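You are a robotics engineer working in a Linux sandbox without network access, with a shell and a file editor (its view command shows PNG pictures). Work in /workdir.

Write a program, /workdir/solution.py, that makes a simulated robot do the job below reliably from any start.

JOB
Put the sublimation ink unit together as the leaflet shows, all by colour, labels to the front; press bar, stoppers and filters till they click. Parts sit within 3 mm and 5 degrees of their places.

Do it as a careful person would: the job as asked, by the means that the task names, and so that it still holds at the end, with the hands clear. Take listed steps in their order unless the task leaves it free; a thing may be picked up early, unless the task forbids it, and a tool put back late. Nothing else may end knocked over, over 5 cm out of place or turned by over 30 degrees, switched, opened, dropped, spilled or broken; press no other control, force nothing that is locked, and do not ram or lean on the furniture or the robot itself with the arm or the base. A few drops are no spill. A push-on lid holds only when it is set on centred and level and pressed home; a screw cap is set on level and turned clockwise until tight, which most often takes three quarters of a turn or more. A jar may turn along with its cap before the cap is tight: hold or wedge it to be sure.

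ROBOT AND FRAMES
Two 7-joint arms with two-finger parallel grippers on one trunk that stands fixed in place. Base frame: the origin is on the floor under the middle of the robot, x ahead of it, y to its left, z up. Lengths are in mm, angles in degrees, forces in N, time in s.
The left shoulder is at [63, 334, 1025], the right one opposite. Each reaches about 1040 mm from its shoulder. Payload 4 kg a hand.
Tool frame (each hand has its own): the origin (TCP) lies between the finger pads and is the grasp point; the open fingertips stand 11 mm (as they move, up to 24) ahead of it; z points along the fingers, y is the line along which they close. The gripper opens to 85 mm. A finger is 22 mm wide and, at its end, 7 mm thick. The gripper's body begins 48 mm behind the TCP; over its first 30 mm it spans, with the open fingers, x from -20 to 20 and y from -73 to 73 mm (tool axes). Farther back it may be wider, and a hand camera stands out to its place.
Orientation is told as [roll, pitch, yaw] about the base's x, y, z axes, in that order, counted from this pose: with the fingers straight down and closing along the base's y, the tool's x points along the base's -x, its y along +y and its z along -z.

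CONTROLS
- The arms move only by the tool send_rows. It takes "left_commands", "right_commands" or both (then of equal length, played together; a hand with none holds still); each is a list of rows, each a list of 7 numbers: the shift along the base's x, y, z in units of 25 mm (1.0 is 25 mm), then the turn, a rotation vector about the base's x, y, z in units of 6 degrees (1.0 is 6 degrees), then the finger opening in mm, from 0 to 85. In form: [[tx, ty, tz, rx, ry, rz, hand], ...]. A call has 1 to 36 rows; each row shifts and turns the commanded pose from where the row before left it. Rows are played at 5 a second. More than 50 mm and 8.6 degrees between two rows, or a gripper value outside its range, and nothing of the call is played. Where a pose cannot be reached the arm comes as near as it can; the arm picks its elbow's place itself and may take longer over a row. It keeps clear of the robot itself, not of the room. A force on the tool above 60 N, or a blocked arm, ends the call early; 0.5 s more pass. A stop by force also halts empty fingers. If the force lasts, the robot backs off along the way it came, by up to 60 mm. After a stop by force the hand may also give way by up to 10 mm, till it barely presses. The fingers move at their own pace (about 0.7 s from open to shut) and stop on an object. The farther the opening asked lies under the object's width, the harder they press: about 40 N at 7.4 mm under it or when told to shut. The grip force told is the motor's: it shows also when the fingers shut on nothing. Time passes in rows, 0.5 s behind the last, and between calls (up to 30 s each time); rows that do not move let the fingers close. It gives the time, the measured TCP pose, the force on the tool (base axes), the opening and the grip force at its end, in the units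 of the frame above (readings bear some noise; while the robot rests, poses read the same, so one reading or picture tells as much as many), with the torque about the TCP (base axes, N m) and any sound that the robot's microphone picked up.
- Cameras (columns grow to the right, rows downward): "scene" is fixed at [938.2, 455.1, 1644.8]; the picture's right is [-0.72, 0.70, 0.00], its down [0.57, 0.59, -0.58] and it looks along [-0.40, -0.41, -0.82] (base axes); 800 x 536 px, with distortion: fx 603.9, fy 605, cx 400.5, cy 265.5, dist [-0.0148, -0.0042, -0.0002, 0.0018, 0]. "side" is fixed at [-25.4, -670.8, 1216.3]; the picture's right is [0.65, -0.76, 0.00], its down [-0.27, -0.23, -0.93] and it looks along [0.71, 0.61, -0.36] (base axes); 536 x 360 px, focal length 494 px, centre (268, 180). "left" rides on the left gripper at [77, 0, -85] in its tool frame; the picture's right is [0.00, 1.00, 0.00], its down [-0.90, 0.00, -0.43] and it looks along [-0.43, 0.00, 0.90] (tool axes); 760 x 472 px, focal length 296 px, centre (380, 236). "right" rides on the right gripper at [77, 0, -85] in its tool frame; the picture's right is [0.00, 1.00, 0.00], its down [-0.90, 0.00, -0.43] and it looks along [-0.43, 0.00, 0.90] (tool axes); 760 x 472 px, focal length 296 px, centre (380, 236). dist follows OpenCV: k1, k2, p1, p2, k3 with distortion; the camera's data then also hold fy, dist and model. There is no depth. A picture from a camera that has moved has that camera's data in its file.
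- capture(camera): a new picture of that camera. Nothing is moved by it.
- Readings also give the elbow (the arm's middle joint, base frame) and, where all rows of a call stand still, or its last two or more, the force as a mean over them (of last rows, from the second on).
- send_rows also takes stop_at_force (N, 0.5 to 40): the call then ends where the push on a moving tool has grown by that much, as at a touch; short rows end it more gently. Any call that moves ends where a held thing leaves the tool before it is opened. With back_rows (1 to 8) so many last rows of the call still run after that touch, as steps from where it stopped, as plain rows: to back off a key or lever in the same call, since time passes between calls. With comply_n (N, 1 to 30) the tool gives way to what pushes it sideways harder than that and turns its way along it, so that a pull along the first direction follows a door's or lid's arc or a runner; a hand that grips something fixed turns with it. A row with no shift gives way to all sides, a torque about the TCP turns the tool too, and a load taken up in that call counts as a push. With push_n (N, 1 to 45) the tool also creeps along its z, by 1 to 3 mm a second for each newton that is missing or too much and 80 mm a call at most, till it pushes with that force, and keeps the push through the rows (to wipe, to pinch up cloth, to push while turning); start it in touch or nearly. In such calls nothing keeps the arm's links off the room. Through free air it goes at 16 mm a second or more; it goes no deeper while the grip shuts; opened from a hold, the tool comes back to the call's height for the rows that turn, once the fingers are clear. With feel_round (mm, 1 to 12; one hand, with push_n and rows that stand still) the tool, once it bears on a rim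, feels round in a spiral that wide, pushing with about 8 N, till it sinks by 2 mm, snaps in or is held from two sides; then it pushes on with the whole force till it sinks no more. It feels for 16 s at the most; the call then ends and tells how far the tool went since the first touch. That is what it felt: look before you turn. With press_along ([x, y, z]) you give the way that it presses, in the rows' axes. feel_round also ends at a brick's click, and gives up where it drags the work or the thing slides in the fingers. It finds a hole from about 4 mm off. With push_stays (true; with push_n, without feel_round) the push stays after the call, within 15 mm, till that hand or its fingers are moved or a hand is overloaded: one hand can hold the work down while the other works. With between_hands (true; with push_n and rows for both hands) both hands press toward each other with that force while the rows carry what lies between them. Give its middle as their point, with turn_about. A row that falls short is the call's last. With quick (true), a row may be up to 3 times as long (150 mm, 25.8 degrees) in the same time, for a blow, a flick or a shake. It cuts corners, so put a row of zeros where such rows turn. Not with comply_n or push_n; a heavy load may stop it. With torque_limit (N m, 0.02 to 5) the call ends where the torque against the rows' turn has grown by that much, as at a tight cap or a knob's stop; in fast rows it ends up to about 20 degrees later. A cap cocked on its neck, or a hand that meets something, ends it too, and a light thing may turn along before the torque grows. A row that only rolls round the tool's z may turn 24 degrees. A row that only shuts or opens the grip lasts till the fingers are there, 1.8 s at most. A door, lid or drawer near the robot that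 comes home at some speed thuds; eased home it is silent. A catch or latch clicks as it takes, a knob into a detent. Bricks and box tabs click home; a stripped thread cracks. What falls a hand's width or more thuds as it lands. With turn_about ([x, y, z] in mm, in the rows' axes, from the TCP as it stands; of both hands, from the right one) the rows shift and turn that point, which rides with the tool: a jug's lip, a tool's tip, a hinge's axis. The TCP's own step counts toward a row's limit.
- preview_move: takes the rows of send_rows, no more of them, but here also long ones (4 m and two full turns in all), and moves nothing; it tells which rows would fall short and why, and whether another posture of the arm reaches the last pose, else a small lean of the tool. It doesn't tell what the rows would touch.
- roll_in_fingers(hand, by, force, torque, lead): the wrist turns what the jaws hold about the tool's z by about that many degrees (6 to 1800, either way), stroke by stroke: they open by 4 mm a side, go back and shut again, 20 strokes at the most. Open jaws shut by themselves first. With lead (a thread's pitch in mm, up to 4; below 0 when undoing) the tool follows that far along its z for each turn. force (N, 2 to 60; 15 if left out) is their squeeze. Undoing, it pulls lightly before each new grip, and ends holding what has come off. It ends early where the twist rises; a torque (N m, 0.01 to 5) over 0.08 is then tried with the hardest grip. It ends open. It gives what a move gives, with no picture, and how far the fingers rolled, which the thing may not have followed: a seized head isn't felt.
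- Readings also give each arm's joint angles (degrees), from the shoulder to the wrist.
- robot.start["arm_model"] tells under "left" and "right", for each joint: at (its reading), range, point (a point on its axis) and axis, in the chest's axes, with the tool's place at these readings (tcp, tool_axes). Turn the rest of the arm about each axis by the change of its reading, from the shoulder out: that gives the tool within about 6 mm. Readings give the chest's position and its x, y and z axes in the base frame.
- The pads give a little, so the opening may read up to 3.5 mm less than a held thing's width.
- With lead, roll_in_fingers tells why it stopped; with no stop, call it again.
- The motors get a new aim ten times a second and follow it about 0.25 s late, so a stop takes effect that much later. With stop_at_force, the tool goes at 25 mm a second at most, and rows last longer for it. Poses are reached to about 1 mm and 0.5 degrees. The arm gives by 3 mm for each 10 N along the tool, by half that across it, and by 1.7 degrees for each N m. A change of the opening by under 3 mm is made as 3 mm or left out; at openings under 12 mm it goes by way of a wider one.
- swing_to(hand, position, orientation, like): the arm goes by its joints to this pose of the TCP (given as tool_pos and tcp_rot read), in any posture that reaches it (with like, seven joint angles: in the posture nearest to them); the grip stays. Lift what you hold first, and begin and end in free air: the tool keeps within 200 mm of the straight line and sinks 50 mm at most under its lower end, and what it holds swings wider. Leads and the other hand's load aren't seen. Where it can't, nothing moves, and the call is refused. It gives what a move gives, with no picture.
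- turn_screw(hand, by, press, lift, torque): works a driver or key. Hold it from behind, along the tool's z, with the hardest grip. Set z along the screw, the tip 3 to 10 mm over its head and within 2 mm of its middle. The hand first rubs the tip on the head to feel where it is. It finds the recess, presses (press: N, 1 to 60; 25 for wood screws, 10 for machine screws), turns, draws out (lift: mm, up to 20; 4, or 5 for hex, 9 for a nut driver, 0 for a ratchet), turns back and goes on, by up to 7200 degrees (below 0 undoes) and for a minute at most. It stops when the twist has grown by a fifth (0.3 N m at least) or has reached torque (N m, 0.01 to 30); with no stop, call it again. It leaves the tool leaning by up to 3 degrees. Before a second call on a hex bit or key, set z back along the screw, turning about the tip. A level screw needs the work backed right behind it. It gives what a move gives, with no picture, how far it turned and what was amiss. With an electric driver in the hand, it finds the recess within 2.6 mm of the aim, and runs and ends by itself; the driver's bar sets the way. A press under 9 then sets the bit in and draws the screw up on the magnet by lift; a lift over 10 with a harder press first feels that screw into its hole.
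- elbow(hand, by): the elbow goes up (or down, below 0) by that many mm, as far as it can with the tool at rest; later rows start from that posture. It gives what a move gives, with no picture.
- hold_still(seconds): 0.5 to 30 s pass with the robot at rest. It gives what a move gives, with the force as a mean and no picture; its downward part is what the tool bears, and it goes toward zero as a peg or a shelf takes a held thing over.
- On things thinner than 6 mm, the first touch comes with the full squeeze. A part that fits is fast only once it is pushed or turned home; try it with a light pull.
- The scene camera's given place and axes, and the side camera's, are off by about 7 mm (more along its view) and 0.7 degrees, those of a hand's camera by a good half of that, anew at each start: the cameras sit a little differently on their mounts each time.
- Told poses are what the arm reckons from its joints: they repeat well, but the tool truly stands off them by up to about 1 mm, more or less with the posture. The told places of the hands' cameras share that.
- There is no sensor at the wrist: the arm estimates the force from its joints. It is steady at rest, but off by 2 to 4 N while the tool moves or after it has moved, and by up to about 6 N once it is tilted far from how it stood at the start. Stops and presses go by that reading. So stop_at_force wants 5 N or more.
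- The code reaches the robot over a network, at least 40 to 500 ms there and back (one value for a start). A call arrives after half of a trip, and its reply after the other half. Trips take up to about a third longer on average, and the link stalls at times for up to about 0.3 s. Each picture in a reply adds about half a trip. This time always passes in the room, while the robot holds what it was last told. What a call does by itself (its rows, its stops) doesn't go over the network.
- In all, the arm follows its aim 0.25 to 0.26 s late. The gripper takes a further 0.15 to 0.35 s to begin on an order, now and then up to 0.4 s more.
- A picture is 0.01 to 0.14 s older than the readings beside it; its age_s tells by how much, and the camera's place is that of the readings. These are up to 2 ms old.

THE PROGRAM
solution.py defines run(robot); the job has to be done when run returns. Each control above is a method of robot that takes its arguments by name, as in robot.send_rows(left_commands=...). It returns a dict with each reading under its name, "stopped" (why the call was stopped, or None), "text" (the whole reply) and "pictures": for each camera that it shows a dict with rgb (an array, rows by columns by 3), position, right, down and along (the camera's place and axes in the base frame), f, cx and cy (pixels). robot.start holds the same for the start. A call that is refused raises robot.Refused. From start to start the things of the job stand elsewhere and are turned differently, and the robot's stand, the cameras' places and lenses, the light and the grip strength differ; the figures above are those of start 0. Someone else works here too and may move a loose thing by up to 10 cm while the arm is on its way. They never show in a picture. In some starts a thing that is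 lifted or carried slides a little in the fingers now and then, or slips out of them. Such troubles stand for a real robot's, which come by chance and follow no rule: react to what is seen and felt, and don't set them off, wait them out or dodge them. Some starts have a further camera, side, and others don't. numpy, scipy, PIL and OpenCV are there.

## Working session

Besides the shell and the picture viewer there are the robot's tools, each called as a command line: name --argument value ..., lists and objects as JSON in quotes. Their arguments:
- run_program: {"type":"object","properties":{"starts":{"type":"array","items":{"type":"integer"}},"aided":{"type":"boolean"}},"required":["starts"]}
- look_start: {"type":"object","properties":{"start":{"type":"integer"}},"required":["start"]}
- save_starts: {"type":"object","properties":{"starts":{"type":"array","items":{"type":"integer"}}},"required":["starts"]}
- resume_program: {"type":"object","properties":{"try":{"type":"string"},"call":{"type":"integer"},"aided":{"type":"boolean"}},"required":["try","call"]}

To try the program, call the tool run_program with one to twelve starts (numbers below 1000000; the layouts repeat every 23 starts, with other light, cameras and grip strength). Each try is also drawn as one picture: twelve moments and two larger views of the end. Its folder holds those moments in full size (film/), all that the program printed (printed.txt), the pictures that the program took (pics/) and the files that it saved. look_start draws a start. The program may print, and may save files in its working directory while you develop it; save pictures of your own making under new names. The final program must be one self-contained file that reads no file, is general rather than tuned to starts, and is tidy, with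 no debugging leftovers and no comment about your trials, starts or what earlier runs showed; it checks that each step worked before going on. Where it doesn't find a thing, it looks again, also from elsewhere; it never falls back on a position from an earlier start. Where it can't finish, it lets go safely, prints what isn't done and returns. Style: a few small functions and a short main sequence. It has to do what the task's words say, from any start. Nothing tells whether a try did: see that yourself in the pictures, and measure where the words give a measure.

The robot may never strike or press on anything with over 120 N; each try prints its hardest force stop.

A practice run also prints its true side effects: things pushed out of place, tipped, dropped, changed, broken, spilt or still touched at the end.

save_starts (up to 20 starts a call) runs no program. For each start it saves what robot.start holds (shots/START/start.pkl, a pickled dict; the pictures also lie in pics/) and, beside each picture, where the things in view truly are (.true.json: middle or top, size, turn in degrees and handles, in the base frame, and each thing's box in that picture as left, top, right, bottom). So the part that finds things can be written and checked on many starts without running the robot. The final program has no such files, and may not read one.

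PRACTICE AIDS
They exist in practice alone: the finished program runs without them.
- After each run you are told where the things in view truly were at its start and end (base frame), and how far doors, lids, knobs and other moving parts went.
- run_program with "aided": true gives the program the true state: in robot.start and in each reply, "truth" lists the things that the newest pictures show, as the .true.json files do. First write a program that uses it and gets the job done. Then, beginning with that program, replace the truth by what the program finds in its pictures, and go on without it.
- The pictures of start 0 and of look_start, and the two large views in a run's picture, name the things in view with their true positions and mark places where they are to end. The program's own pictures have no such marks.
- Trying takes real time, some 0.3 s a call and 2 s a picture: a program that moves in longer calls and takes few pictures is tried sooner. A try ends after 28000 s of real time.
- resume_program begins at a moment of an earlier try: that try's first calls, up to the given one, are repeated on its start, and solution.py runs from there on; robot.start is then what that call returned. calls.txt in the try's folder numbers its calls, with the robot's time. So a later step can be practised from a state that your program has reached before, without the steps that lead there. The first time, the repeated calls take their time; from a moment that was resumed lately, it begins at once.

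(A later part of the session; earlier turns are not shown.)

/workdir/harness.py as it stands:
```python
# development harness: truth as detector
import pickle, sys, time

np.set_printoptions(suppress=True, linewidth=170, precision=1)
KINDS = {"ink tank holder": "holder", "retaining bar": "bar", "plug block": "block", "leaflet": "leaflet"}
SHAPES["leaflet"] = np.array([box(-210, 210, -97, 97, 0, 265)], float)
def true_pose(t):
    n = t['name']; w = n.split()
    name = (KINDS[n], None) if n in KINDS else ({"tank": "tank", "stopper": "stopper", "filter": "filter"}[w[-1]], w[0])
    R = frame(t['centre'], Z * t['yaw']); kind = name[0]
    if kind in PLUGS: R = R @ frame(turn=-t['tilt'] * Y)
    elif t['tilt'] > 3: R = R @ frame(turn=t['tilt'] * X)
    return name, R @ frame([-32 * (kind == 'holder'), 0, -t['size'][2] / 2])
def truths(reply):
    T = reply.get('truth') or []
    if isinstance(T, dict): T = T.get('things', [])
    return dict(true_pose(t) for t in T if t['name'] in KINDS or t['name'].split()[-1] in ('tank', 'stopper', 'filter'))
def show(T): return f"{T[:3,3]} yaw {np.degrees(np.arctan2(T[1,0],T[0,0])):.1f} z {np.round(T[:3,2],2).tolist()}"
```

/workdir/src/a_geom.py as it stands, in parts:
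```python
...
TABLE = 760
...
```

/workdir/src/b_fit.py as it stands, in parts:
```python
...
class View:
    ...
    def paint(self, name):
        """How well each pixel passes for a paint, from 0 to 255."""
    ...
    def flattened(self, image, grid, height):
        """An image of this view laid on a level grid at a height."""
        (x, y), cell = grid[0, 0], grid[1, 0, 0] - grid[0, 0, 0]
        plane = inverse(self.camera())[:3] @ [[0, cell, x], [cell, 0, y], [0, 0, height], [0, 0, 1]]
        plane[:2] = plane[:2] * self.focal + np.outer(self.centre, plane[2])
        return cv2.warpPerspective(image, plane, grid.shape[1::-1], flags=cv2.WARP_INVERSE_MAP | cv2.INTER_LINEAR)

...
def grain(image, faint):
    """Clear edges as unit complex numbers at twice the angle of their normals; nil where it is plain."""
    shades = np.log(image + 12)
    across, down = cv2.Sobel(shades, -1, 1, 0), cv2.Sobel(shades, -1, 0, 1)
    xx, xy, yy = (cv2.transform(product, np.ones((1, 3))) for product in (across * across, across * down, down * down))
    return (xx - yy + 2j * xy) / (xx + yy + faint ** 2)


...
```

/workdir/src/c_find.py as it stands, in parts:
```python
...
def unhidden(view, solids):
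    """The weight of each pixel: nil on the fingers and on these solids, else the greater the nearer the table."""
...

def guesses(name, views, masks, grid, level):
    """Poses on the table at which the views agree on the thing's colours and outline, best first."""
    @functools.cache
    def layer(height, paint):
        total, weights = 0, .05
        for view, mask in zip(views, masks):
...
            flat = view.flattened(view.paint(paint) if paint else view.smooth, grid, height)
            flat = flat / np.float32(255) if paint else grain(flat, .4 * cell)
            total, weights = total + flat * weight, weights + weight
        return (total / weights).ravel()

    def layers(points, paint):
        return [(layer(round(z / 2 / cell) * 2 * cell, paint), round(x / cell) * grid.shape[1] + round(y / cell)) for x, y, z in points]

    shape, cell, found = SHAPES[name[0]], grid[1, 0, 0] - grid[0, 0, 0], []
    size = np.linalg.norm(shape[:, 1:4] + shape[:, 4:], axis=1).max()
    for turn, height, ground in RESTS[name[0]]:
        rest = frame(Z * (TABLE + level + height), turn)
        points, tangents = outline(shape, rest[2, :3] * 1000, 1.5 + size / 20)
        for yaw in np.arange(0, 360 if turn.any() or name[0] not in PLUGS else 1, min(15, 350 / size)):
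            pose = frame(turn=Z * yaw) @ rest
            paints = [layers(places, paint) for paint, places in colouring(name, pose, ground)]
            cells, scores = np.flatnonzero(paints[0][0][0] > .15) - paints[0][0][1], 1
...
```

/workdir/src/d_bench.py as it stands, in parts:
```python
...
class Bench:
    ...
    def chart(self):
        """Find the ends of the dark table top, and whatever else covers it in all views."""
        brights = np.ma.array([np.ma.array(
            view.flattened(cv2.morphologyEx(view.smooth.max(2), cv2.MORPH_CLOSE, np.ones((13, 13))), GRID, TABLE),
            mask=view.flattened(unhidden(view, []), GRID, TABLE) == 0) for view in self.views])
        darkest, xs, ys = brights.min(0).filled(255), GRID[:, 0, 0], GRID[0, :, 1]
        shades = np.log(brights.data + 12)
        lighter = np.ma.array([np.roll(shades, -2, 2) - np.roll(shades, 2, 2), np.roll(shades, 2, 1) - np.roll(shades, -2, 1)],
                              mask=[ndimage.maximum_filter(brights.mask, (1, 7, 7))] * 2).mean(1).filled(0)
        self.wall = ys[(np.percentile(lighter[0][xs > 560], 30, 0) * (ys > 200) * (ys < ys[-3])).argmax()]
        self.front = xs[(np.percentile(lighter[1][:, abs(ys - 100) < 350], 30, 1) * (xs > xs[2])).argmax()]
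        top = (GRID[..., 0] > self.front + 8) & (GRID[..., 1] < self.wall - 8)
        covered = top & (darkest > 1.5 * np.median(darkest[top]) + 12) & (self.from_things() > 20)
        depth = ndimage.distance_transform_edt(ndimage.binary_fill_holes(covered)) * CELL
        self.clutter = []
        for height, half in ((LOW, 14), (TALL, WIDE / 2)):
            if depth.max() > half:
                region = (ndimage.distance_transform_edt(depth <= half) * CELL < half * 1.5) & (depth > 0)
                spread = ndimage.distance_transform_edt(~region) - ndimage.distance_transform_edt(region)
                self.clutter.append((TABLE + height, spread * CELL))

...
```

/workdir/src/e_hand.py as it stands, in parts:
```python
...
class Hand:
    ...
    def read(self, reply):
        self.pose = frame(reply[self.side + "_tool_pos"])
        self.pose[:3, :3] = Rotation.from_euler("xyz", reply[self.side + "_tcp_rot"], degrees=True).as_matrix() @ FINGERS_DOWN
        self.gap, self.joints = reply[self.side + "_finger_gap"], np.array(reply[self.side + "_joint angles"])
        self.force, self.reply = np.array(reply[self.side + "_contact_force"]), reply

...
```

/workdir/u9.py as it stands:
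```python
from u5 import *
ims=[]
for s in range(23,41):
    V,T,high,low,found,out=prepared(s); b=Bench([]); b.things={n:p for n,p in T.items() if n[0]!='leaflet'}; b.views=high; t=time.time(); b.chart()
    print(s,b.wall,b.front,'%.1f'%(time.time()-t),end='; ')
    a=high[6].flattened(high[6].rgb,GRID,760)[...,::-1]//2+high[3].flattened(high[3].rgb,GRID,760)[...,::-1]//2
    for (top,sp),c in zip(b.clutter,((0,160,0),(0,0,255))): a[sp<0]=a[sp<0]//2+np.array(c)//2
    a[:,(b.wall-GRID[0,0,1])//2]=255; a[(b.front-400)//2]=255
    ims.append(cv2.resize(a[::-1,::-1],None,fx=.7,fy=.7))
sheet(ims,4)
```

```bash
cd /workdir && python - <<'E'
s=open('src/c_find.py').read()
a=s.index("def guesses("); b=s.index("    shape, cell, found")
s=s[:a]+'''def agreed(views, masks, grid, height, paint=None):
    """A paint, or else the edges, on a level grid, as far as the views agree on it there."""
    total, weights = 0, .05
    for view, mask in zip(views, masks):
        weight = view.flattened(mask, grid, height)
        flat = view.flattened(view.paint(paint) if paint else view.smooth, grid, height)
        flat = flat / np.float32(255) if paint else grain(flat, .4 * np.ptp(grid[:2, 0, 0]))
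        total, weights = total + flat * weight, weights + weight
    return total / weights


def guesses(name, views, masks, grid, level):
    """Poses on the table at which the views agree on the thing's colours and outline, best first."""
    layer = functools.cache(lambda height, paint: agreed(views, masks, grid, height, paint).ravel())

    def layers(points, paint):
        return [(layer(round(z / 2 / cell) * 2 * cell, paint), round(x / cell) * grid.shape[1] + round(y / cell))
                for x, y, z in points]

'''+s[b:]
open('src/c_find.py','w').write(s)
s=open('src/d_bench.py').read()
a=s.index("        brights = np.ma"); b=s.index("        top = (GRID")
s=s[:a]+'''        masks, xs, ys = [unhidden(view, []) for view in self.views], GRID[:, 0, 0], GRID[0, :, 1]
        edges = ndimage.uniform_filter(agreed(self.views, masks, GRID, TABLE).real, 3)
        self.wall = ys[(edges[xs > 560].mean(0) * (ys > 200)).argmax()]
        self.front = xs[(edges[:, ys < self.wall].mean(1) * (xs > 420)).argmin()]
        brights = [cv2.morphologyEx(view.smooth.max(2), cv2.MORPH_CLOSE, np.ones((13, 13))) for view in self.views]
        darkest = np.min([np.where(view.flattened(mask, GRID, TABLE) > 0, view.flattened(bright, GRID, TABLE), 255)
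                          for view, mask, bright in zip(self.views, masks, brights)], 0)
'''+s[b:]
open('src/d_bench.py','w').write(s)
E
python u9.py
```

```text
23 582 502 0.5; 24 484 500 0.4; 25 582 500 0.4; 26 534 550 0.4; 27 484 550 0.4; 28 484 550 0.4; 29 582 450 0.4; 30 532 500 0.4; 31 532 502 0.4; 32 582 450 0.4; 33 582 500 0.4; 34 580 502 0.4; 35 486 502 0.4; 36 482 502 0.4; 37 532 450 0.4; 38 532 452 0.4; 39 482 500 0.4; 40 534 500 0.4; 
```

```bash
cd /workdir && ls && cat mk.sh && wc -l src/*.py && cat src/a_geom.py
```

```text
base.py
cal1.py
crop.py
dev.py
dims.py
dims2.py
exp.py
exp2.py
exp3.py
f_move.old
fing.py
harness.py
m5.pkl
mk.sh
off.py
pics
rect.py
runs
shots
solution.py
src
start0
t1.py
t2.py
t3.py
t4.py
t5.py
t6.py
t7.py
t8.py
t9.py
tab.py
u1.py
u2.py
u3.py
u4.py
u5.py
u6.py
u7.py
u8.py
u9.py
v
cat src/[a-y]_*.py harness.py ${1:-exp.py} > solution.py
  181 src/a_geom.py
  171 src/b_fit.py
  151 src/c_find.py
   77 src/d_bench.py
   74 src/d_grip.py
   97 src/e_hand.py
  751 total
"""Assemble the sublimation ink unit: tanks, retaining bar, fill stoppers, air filters.

Poses are 4 x 4 matrices (mm). Every thing is a set of boxes and upright cylinders in its own
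frame; these shapes serve to find it, to measure its pose and to keep the hands clear of it.
"""
import functools
import itertools
import warnings

import cv2
import numpy as np
from scipy import ndimage
from scipy.spatial.transform import Rotation

warnings.filterwarnings("ignore", "Gimbal lock")
X, Y, Z = np.eye(3)


# ---------------------------------------------------------------- poses

def frame(point=(0, 0, 0), turn=(0, 0, 0)):
    """Pose from a point and a rotation vector in degrees."""
    pose = np.eye(4)
    pose[:3, :3] = cv2.Rodrigues(np.radians(np.asarray(turn, float)))[0]
    pose[:3, 3] = point
    return pose


def inverse(pose):
    return np.linalg.inv(pose)


def apply(pose, points):
    return np.asarray(points) @ pose[:3, :3].T + pose[:3, 3]


def nudged(pose, shift=(0, 0, 0), turn=(0, 0, 0)):
    """The pose shifted, and turned about its own origin, along the outer axes."""
    result = frame(turn=turn) @ pose
    result[:3, 3] = pose[:3, 3] + shift
    return result


def raised(poses, height):
    return frame(Z * height) @ poses


def turn_between(start, end):
    return Rotation.from_matrix(end[:3, :3] @ start[:3, :3].T).as_rotvec(degrees=True)


def distance(one, other):
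    return np.linalg.norm(one[:3, 3] - other[:3, 3])


# ---------------------------------------------------------------- shapes

def box(x0, x1, y0, y1, z0, z1):
    low, high = np.array([x0, y0, z0]), np.array([x1, y1, z1])
    return [0, *(low + high) / 2, *abs(high - low) / 2]


def rod(diameter, z0, z1, x=0, y=0):
    return [1, x, y, (z0 + z1) / 2, diameter / 2, diameter / 2, (z1 - z0) / 2]


TABLE = 760
COLOURS = ("cyan", "magenta", "yellow", "black")
POCKET_X = dict(zip(COLOURS, (-63, -21, 21, 63)))
FLOOR, RIM, TANK_TOP, PORT_TOP, PORT_Y, POST_X, POST_TOP, STEM = 7, 39, 80, 88, 16, 93, 87, 7

SHAPES = {name: np.array(parts, float) for name, parts in {
    "holder": [box(-85, 85, y * 25.7, y * 29.8, 4, RIM) for y in (-1, 1)]
    + [box(x - 3.3, x + 3.3, -25.7, 25.7, 4, RIM) for x in (-42, 0, 42)]
    + [box(x * 80.7, x * 85, -25.7, 25.7, 4, RIM) for x in (-1, 1)]
    + [rod(10, 4, POST_TOP, x) for x in (-POST_X, POST_X)]
    + [rod(5, POST_TOP, 96, x) for x in (-POST_X, POST_X)]
    + [box(-102.5, 167, -36.5, 36.5, 0, 4), box(107.5, 160, -26, 19.5, 4, 40.5)],
    "tank": [box(-16.8, 16.8, -24.8, 24.8, 0, 55.5), box(-17, 17, -25, 25, 55.5, TANK_TOP),
             rod(13, TANK_TOP, PORT_TOP, 0, -PORT_Y), rod(11, TANK_TOP, PORT_TOP, 0, PORT_Y),
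             rod(8, PORT_TOP + .15, PORT_TOP + .2, 0, -PORT_Y), rod(5.2, PORT_TOP + .15, PORT_TOP + .2, 0, PORT_Y)],
    "bar": [box(-87, 87, -4.5, 4.5, 0, 8), box(-10, 10, -3, 3, 8, 38)]
    + [rod(15.3, 0, 8, x) for x in (-POST_X, POST_X)] + [rod(6.2, 8.15, 8.2, x) for x in (-POST_X, POST_X)],
    "stopper": [rod(7.6, .5, STEM), rod(14, STEM, 19.8)],
    "filter": [rod(5, .3, STEM), rod(10.2, STEM, 12), rod(17, 12, 21), rod(13, 21, 23.5), rod(5.2, 23.5, 30)],
    "block": [box(-80, 80, -36, 36, 0, 12)],
}.items()}
FITTINGS = np.array([box(58, 102, -24, 24, -118, -76), box(30, 85, -20, 20, -145, -115),
                     box(35, 78, -46, 46, -186, -150), box(-54, -26, -22, 22, -134, -86)])
PLUGS = ("stopper", "filter")
HOLDER, BLOCK, BAR = ("holder", None), ("block", None), ("bar", None)

# Faces to pinch: closing axis, width, from and to what height the face runs, and trial places for
# the pad (height of its lowest corner, how far its leading corner passes the thing's axis).
GRIP_FACES = {
    "tank": [(Y, 50, 40, 80, (54, 64), (11,)), (X, 34, 40, 80, (54, 64), (0, 11))],
    "bar": [(X, 20, 9, 38, (11, 19), (3.5, 7, 11)), (Y, 6, 9, 38, (11, 19), (11,))],
    "stopper": [(X, 14, STEM, 20, (8.5, 12.5), (5.8, 9, 13, 17))],
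    "filter": [(X, 17, 12, 21, (7, 12.5), (7.2, 11, 15, 19))],
}


def middle(shape, pose):
    return apply(pose, Z * (shape[:, 3] + shape[:, 6]).max() / 2)


def fingertip(gap):
    """How far the fingertips stand ahead of the TCP at this opening."""
    return np.sqrt(57.5 ** 2 - (gap / 2 - 5.6) ** 2) - 33


def gripper(gap):
    """Fingers, linkage, body, camera and wrist in the tool frame."""
    tip, half = fingertip(gap), gap / 2
    parts = [box(-20, 20, -30, 30, -78, -48), rod(80, -150, -78), rod(88, -350, -142)]
    for side in (-1, 1):
        parts += [box(-11, 11, side * half, side * (half + 7), tip - 37.5, tip),
                  box(-8, 8, side * (half + 7), side * (half + 13), tip - 40, tip - 14)]
        for share in np.linspace(0, 1, 5):
            y, z = (half + 7.5) * (1 - share) + 13 * share, (tip - 44) * (1 - share) - 77 * share
            parts.append(box(-19.5, 19.5, side * (y - 6.5), side * (y + 6.5), z - 6, z + 6))
            y, z = (half + 25) * (1 - share) + (50 + gap / 7) * share, (tip - 50) * (1 - share) - (62 + gap / 4) * share
            parts.append(box(-14, 14, side * (y - 14), side * (y + 7), z - 7, z + 7))
    return np.array(parts, float)


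def outside(shape, points):
    """Distance of each point (rows) from each solid (columns); below zero inside."""
    offset = abs(points[:, None] - shape[:, 1:4])
    round_ = shape[:, 0] == 1
    offset[:, round_, 0] = np.hypot(offset[:, round_, 0], offset[:, round_, 1])
    offset[:, round_, 1] = -1e3
    excess = offset - shape[:, 4:]
    return np.linalg.norm(np.maximum(excess, 0), axis=2) + np.minimum(excess.max(2), 0)


def hidden(shape, points, eye, grow=0.0):
    """Which points the shape hides from the eye."""
    start, ray = (eye - shape[:, 1:4])[None], (points - eye)[:, None] + 1e-9
    half = np.maximum(shape[:, 4:] + grow, 1e-6)
    near, far = (-half * np.sign(ray) - start) / ray, (half * np.sign(ray) - start) / ray
    a, b = (ray[..., :2] ** 2).sum(2), (ray[..., :2] * start[..., :2]).sum(2)
    root = b * b - a * ((start[..., :2] ** 2).sum(2) - half[:, 0] ** 2)
    round_, width = shape[:, 0] == 1, np.sqrt(np.maximum(root, 0))
    near, far = near.max(2), far.min(2)
    near = np.where(round_, np.maximum(near, (-b - width) / a), near)
    far = np.where(round_, np.minimum(far, (-b + width) / a), far)
    return ((near < far) & (near < 1) & (far > 0)).any(1)


def outline(shape, eye, step):
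    """Points on the edges and contours that the eye sees, with their directions."""
    points, tangents, owners = [], [], []
    for index, (round_, *rest) in enumerate(shape):
        centre, half, lines = np.array(rest[:3]), np.array(rest[3:]), []
        if round_:
            angles = np.linspace(0, 2 * np.pi, max(12, int(7 * half[0] / step)), endpoint=False)
            ring = np.c_[np.cos(angles), np.sin(angles), 0 * angles]
            for end in ((-1, 1) if half[2] > .1 else (1,)):
                points.append(centre + ring * half[0] + Z * end * half[2])
                tangents.append(np.cross(Z, ring))
            away = eye - centre
            spread = np.arccos(min(1, half[0] / max(np.hypot(*away[:2]), 1e-6)))
            for angle in np.arctan2(away[1], away[0]) + np.array([-spread, spread]):
                lines.append((half[0] * np.array([np.cos(angle), np.sin(angle), 0]), 2))
        else:
            for axis, one, other in itertools.product(range(3), (-1, 1), (-1, 1)):
                lines.append((np.roll([0, one, other], axis) * half, axis))
        for offset, axis in lines:
            count = int(2 * half[axis] / step)
            along = np.tile(np.eye(3)[axis], (count, 1))
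            points.append(centre + offset + along * (np.arange(count)[:, None] - (count - 1) / 2) * step)
            tangents.append(along)
        owners += [index] * (sum(map(len, points)) - len(owners))
    points, tangents = np.vstack(points), np.vstack(tangents)
    gaps = outside(shape, points)
    gaps[np.arange(len(points)), owners] = 1
    keep = (gaps.min(1) > .1) & ~hidden(shape, points, eye, -.05)
    return points[keep], tangents[keep]
```

```bash
cd /workdir && cat src/b_fit.py src/c_find.py
```

```text
# ---------------------------------------------------------------- measuring in pictures

GLARE = .3  # pixels by which bright areas may seem to spread into dark ones
HUES = {"cyan": (-158, 22, .16), "magenta": (-34, 24, .16), "yellow": (52, 15, .18), "orange": (12, 22, .13),
        "wood": (35, 30, .07)}  # hue, its spread, and the tint that is too pale to count


class View:
    """One picture of a hand camera."""

    def __init__(self, picture, tool, gap, mount):
        self.rgb = picture["rgb"]
        self.smooth = cv2.GaussianBlur(self.rgb.astype(np.float32), (0, 0), .6)
        self.paints = {}
        self.focal = picture["f"]
        self.centre = np.array([picture["cx"], picture["cy"]]) - .5
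        self.told = np.eye(4)
        self.told[:3] = np.array([picture[key] for key in ("right", "down", "along", "position")]).T
        self.tool, self.gap, self.mount = tool, gap, mount

    def camera(self, mount=None):
        mount = self.mount if mount is None else mount
        return self.told @ frame(mount[:3], mount[3:])

    def pixels(self, points):
        """Pixels of points given in the camera's frame."""
        return points[..., :2] / np.maximum(points[..., 2:], 1) * self.focal + self.centre

    def edges(self):
        edges = grain(self.smooth, .5)
        return np.dstack([edges.real, edges.imag])

    def paint(self, name):
        """How well each pixel passes for a paint, from 0 to 255."""
        if name not in self.paints:
            red, green, blue = cv2.split(self.smooth)
            bright = np.maximum(np.maximum(red, green), blue)
            tint = (red - (green + blue) / 2 + .866j * (green - blue)) / (bright + 20)
            grey, light = np.clip(1.7 - abs(tint) * 5, 0, 1), np.clip(bright / 70 - .7, 0, 1)
            if name in HUES:
                hue, spread, pale = HUES[name]
                off = (np.angle(tint, deg=True) - hue + 180) % 360 - 180
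                likeness = np.clip(abs(tint) / pale - 1, 0, 1) * np.exp(-(off / spread) ** 2)
            elif name in ("black", "white"):
                likeness = grey * (light if name == "white" else 1 - light)
            else:
                busy = cv2.GaussianBlur(np.hypot(*cv2.split(cv2.GaussianBlur(self.edges, (0, 0), 1.2))), (0, 0), 1.5)
                busy = np.clip(busy * 3.3 - .45, 0, 1)
                likeness = grey * (busy * np.clip((260 - bright) / 110, 0, 1) if name == "glossy" else (1 - busy) * (1 - light / 2))
            self.paints[name] = np.uint8(likeness * 255)
        return self.paints[name]

    def flattened(self, image, grid, height):
        """An image of this view laid on a level grid at a height."""
        (x, y), cell = grid[0, 0], grid[1, 0, 0] - grid[0, 0, 0]
        plane = inverse(self.camera())[:3] @ [[0, cell, x], [cell, 0, y], [0, 0, height], [0, 0, 1]]
        plane[:2] = plane[:2] * self.focal + np.outer(self.centre, plane[2])
        return cv2.warpPerspective(image, plane, grid.shape[1::-1], flags=cv2.WARP_INVERSE_MAP | cv2.INTER_LINEAR)

    def shows(self, pixels, border):
        return ((pixels > border) & (pixels < np.array(self.rgb.shape[1::-1]) - 1 - border)).all(-1)


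def sample(image, pixels):
    return cv2.remap(image, pixels.astype(np.float32), None, cv2.INTER_LINEAR, borderMode=cv2.BORDER_REPLICATE)


def edges_near(view, pixels, normals, reach):
    """For each outline point: the way along its normal to the nearest clear edge, that edge's
    contrast, and whether it rises or falls in brightness."""
    steps = np.arange(-reach - 1, reach + 1.1, .5)
    line = pixels[:, None] + steps[:, None] * normals[:, None]
    along = normals[:, None, ::-1] * [1, -1]
    profile = sum(sample(view.smooth, line + along * side) for side in (-1, 0, 1)) / 3
    change = profile[:, 2:] - profile[:, :-2]
    slope = np.linalg.norm(change, axis=2) / np.sqrt(3)
    before, here, after = slope[:, :-2], slope[:, 1:-1], slope[:, 2:]
    peak = (here >= before) & (here > after)
    contrast = peak * here * 8 / np.sqrt(profile[:, 2:-2].mean(2) + 8)
    best = np.arange(len(pixels)), (np.sqrt(contrast) * np.exp(-(steps[2:-2] / reach) ** 2)).argmax(1)
    bend = np.minimum(before[best] - 2 * here[best] + after[best], -1e-6)
    offset = steps[2:-2][best[1]] + .25 * (before[best] - after[best]) / bend * peak[best]
    return offset, contrast[best], np.tanh(change[:, 1:-1][best].mean(1) / 15)


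def fit(sights, sigma, reaches=(6, 4, 3, 2, 2), step=2.5):
    """Unknowns (prior spread sigma, zero if fixed) that lay outlines on the pictures' edges.

    A sight is (view, shape, place, blockers): place(unknowns) is the shape's pose in the camera's
    frame, and blockers are the (shape, pose in the camera's frame) that may hide it.
    """
    sigma = np.array(sigma, float)
    free = np.diag(sigma)[sigma > 0]
    state = np.zeros(len(free))
    for reach in reaches:
        rows = []
        for view, shape, place, blockers in sights:
            pose = place(state @ free)
            points, tangents = outline(shape, inverse(pose)[:3, 3], step)
            seen = apply(pose, points)
            pixels = view.pixels(seen)
            along = view.pixels(apply(pose, points + tangents * .1)) - pixels
            length = np.linalg.norm(along, axis=1)
            keep = view.shows(pixels, 4) & (length * seen[:, 2] > .025 * view.focal)
            for other, at in blockers:
                back = inverse(at)
                keep[keep] = ~hidden(other, apply(back, seen[keep] * .99), back[:3, 3], .5)
            if keep.any():
                points, pixels = points[keep], pixels[keep]
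                normals = (along[keep] / length[keep, None])[:, ::-1] * [1, -1]
                moved = [view.pixels(apply(place(state @ free + .01 * way), points)) - pixels for way in free]
                rows.append(np.c_[(*edges_near(view, pixels, normals, reach), 100 * (moved * normals).sum(2).T)])
        if not rows:
            break
        rows = np.vstack(rows)
        offset, strength, slopes = rows[:, 0], rows[:, 1], np.c_[rows[:, 3:], rows[:, 2] * GLARE]
        trust, change = strength ** 2 / (strength ** 2 + 36), np.zeros(len(free) + 1)
        for _ in range(5):
            weighted = slopes.T * trust / (1 + ((offset - slopes @ change) / (.25 * reach)) ** 2)
            change = np.linalg.solve(weighted @ slopes + np.eye(len(change)), weighted @ offset - [*state, 0])
        state += change[:-1]
    return state @ free


def measure(shape, pose, views, sigma, others=(), about=None, **options):
    """The pose refined in these views, by shifts and turns along the axes of the frame about.
    Others are the (shape, pose) that may stand in the way."""
    about = frame(middle(shape, pose)) if about is None else about
    inner = inverse(about) @ pose

    def sight(view):
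        back = inverse(view.camera())
        blockers = [(other, back @ at) for other, at in [(gripper(view.gap), view.tool), *others]]
        return view, shape, lambda change: back @ about @ frame(change[:3], change[3:]) @ inner, blockers

    change = fit([sight(view) for view in views], sigma, **options)
    return about @ frame(change[:3], change[3:]) @ inner


def finger_marks(gap):
    """The rubber of the finger pads and the light strip beside it, in the tool frame."""
    tip, half = fingertip(gap), gap / 2
    return np.array([part for side in (-1, 1) for part in (
        box(-11, 11, side * half, side * (half + 1.3), tip - 37.5, tip),
        box(10.95, 11, side * (half + 1.45), side * (half + 6.6), tip - 37.5, tip - 2.9))])


def grain(image, faint):
    """Clear edges as unit complex numbers at twice the angle of their normals; nil where it is plain."""
    shades = np.log(image + 12)
    across, down = cv2.Sobel(shades, -1, 1, 0), cv2.Sobel(shades, -1, 0, 1)
    xx, xy, yy = (cv2.transform(product, np.ones((1, 3))) for product in (across * across, across * down, down * down))
    return (xx - yy + 2j * xy) / (xx + yy + faint ** 2)


def camera_mount(views):
    """How the camera sits on its hand, from the fingers in its pictures."""
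    shifts, score = np.mgrid[-8:8.1, -8:8.1, -14:14.1].reshape(3, -1).T, 0
    for view in views:
        pose = inverse(view.told) @ view.tool
        points, tangents = outline(finger_marks(view.gap), inverse(pose)[:3, 3], 2.5)
        along = (view.pixels(apply(pose, points + tangents)) - view.pixels(apply(pose, points))) @ [1, 1j]
        edges = sample(cv2.GaussianBlur(view.edges, (0, 0), .8), view.pixels(apply(pose, points) - shifts[:, None]))
        score -= (edges @ [1, 1j] @ (along.conj() / along)).real
    guess = np.r_[shifts[score.argmax()], 0, 0, 0]
    sights = [(view, finger_marks(view.gap),
               lambda change, view=view: inverse(view.camera(guess + change)) @ view.tool, []) for view in views]
    return guess + fit(sights, [2, 2, 2, .1, .1, .1], (2, 2, 2), step=1)


# ---------------------------------------------------------------- finding things

CELL = 2
GRID = np.mgrid[400:900:CELL, -500:640:CELL].transpose(1, 2, 0)


def spots(xs, ys, zs):
    return np.array(list(itertools.product(xs, ys, zs)), float)


def corners(shape, grow=0):
    return shape[:, None, 1:4] + (shape[:, None, 4:] + grow) * spots(*[(-1, 1)] * 3)


def ring(radius, y, z):
    return np.array([[radius, y, z], [-radius, y, z], [0, y + radius, z], [0, y - radius, z]])


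# Places on each kind of thing that show its paint from any side; None stands for its ink colour.
SPOTS = {
    "holder": {"magenta": spots([127], [-12], [40]), "cyan": spots([114], [-12], [40]),
               "yellow": spots([140], [-12], [40]), "white": spots([-83, 0, 83], [-28, 28], [RIM])},
    "block": {"wood": spots([0, -74, -42, 42, 74], [0, -30, 30], [12])},
    "tank": {"white": np.r_[spots([-11, 11], [0, 20], [80]), ring(4, PORT_Y, PORT_TOP)], None: ring(5, -PORT_Y, PORT_TOP)},
    "bar": {"orange": np.r_[spots([-4, 4], [0], [18, 30]), spots([-85, -45, 45, 85], [0], [4])]},
    "stopper": {None: np.r_[spots([0], [0], [13, 4]), ring(5, 0, 17)]},
    "filter": {"white": np.r_[ring(7, 0, 15), spots([0], [0], [4, 9])], None: spots([0], [0], [25, 28])},
}

# How each kind may rest: the turn from upright, the height of its origin, and the paint all round it.
RESTS = {
    "holder": [(Z * 0, 0, None)], "block": [(Z * 0, 0, "bare")], "bar": [(Z * 0, 0, None), (X * 99, 8.8, None)],
    "tank": [(Z * 0, 0, None)],
    "stopper": [(Y * 90, 7, "bare"), (Z * 0, 12 - STEM, "wood")],
    "filter": [(Y * 90, 8.5, "bare"), (Y * 62, 2.1, "bare"), (Z * 0, 12 - STEM, "wood")],
}


def unhidden(view, solids):
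    """The weight of each pixel: nil on the fingers and on these solids, else the greater the nearer the table."""
    rows, columns = np.indices(view.rgb.shape[:2], np.float32) - np.float32(view.centre[::-1, None, None])
    mask = (300 / (view.told[2, 3] - TABLE)) ** 4 / (1 + (rows ** 2 + columns ** 2) / view.focal ** 2) ** 2
    mask = np.pad(np.float32(mask[5:-5, 5:-5]), 5)
    for shape, pose in [(gripper(view.gap), view.tool), *solids]:
        for seen in apply(inverse(view.camera()) @ pose, corners(shape, 1)):
            if seen[:, 2].min() > 5 and shape is not SHAPES["block"]:
                cv2.fillConvexPoly(mask, cv2.convexHull(view.pixels(seen).round().astype(np.int32)), 0)
    return mask


def colouring(name, pose, ground=None):
    """The paints to be expected of a thing at this pose, each with its places."""
    ink = "glossy" if name == ("stopper", "black") and ground == "bare" else name[1]
    paints = [(paint or ink, apply(pose, places)) for paint, places in SPOTS[name[0]].items()]
    if ground:
        reach = np.abs(SHAPES[name[0]][:, 4:6]).max(0) + 9
        around = apply(pose, spots([-reach[0], reach[0]], [-reach[1], reach[1]], [0, 25]))
        paints.append((ground, np.c_[around[:, :2], np.full(8, pose[2, 3] + (STEM if ground == "wood" else 0))]))
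    return paints


def rating(name, pose, views, masks, ground=None):
    """How well colours and edges in these views suit the named thing at this pose, from 0 to 1."""
    paints = colouring(name, pose, ground)
    marks, weights = np.zeros(len(paints) + 1), np.full(len(paints) + 1, .02)
    for view, mask in zip(views, masks):
        back = inverse(view.camera())
        points, tangents = outline(SHAPES[name[0]], inverse(back @ pose)[:3, 3], 2)
        pixels, ahead = (view.pixels(apply(back @ pose, points + tangents * way))[None] for way in (0, .1))
        along = (ahead - pixels) @ [1, 1j]
        seen = [(-(sample(view.edges, pixels) @ [1, 1j] * along.conj() / (along + 1e-9)).real, pixels)]
        for paint, places in paints:
            pixels = view.pixels(apply(back, places))[None]
            seen.append((sample(view.paint(paint), pixels) / 255, pixels))
        marks += [(mark * sample(mask, pixels)).mean() for mark, pixels in seen]
        weights += [sample(mask, pixels).mean() for _, pixels in seen]
    marks /= weights
    if DEBUG: print(np.round(marks,2).tolist(),end='')  #D
    return marks[0] * np.prod(marks[1:]) ** (1 / len(paints))


def agreed(views, masks, grid, height, paint=None):
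    """A paint, or else the edges, on a level grid, as far as the views agree on it there."""
    total, weights = 0, .05
    for view, mask in zip(views, masks):
        weight = view.flattened(mask, grid, height)
        flat = view.flattened(view.paint(paint) if paint else view.smooth, grid, height)
        flat = flat / np.float32(255) if paint else grain(flat, .4 * np.ptp(grid[:2, 0, 0]))
        total, weights = total + flat * weight, weights + weight
    return total / weights


def guesses(name, views, masks, grid, level):
    """Poses on the table at which the views agree on the thing's colours and outline, best first."""
    layer = functools.cache(lambda height, paint: agreed(views, masks, grid, height, paint).ravel())

    def layers(points, paint):
        return [(layer(round(z / 2 / cell) * 2 * cell, paint), round(x / cell) * grid.shape[1] + round(y / cell))
                for x, y, z in points]

    shape, cell, found = SHAPES[name[0]], grid[1, 0, 0] - grid[0, 0, 0], []
    size = np.linalg.norm(shape[:, 1:4] + shape[:, 4:], axis=1).max()
    for turn, height, ground in RESTS[name[0]]:
        rest = frame(Z * (TABLE + level + height), turn)
        points, tangents = outline(shape, rest[2, :3] * 1000, 1.5 + size / 20)
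        for yaw in np.arange(0, 360 if turn.any() or name[0] not in PLUGS else 1, min(15, 350 / size)):
            pose = frame(turn=Z * yaw) @ rest
            paints = [layers(places, paint) for paint, places in colouring(name, pose, ground)]
            cells, scores = np.flatnonzero(paints[0][0][0] > .15) - paints[0][0][1], 1
            for places in paints:
                scores = scores * np.mean([flat.take(cells + shift, mode="clip") for flat, shift in places], 0) ** (1 / len(paints))
                cells, scores = cells[scores > .35], scores[scores > .35]
            along = np.complex64(tangents @ pose[:2, :3].T @ [1j, 1])
            edges = sum(flat.take(cells + shift, mode="clip") * way.conj() ** 2 for way, (flat, shift) in zip(along, layers(apply(pose, points), None)))
            scores *= -edges.real / sum(abs(along) ** 2)
            found += [(scores[i], nudged(pose, [*grid.reshape(-1, 2)[cells[i] % (grid.size // 2)], 0]), ground) for i in np.argsort(-scores)[:4]]
    return sorted(found, key=lambda guess: -guess[0])


def find(name, views, others, grid=GRID, level=0):
    """Likely poses of a thing in these views, each with its rating, best first."""
    masks = [unhidden(view, others) for view in views]
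    tried, found, ranked = [], [], guesses(name, views, masks, grid, level)
    for score, guess, ground in ranked:
        if len(tried) > 5 or score < .6 * ranked[0][0]:
            break
        if all(distance(guess, pose) > 8 or np.linalg.norm(turn_between(guess, pose)) > 25 for pose in tried):
            tried.append(guess)
            near = sorted(views, key=lambda view: distance(view.told, guess))[:4]
            pose = measure(SHAPES[name[0]], guess, near, (3, 3, 0, 0, 0, 10), others, reaches=(4, 3, 2, 2))
            found.append((rating(name, pose, views, masks, ground), pose))
            if DEBUG: print('   ',name,show(guess),'%.2f rating %.2f'%(score,found[-1][0]))  #D
    return sorted(found, key=lambda result: -result[0])


def adjust(views, things):
    """Refine the camera's mount in one hand's views, together with the places of these (shape, pose)."""
    mount = views[0].mount

    def moving(view, pose, index):
        return lambda change: inverse(view.camera(mount + change[:6])) @ nudged(pose, [*change[index:index + 2], 0], Z * change[index + 2])

    sights = [(view, shape, moving(view, pose, 6 + 3 * index), [(gripper(view.gap), inverse(view.camera()) @ view.tool)])
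              for view in views for index, (shape, pose) in enumerate(things)]
    sights += [(view, finger_marks(view.gap), lambda change, view=view: inverse(view.camera(mount + change[:6])) @ view.tool, [])
               for view in views]
    change = fit(sights, [1, 1, 1, .4, .4, .4] + [2, 2, 1] * len(things), (4, 3, 2, 2), step=4)
    for view in views:
        view.mount = mount + change[:6]
```

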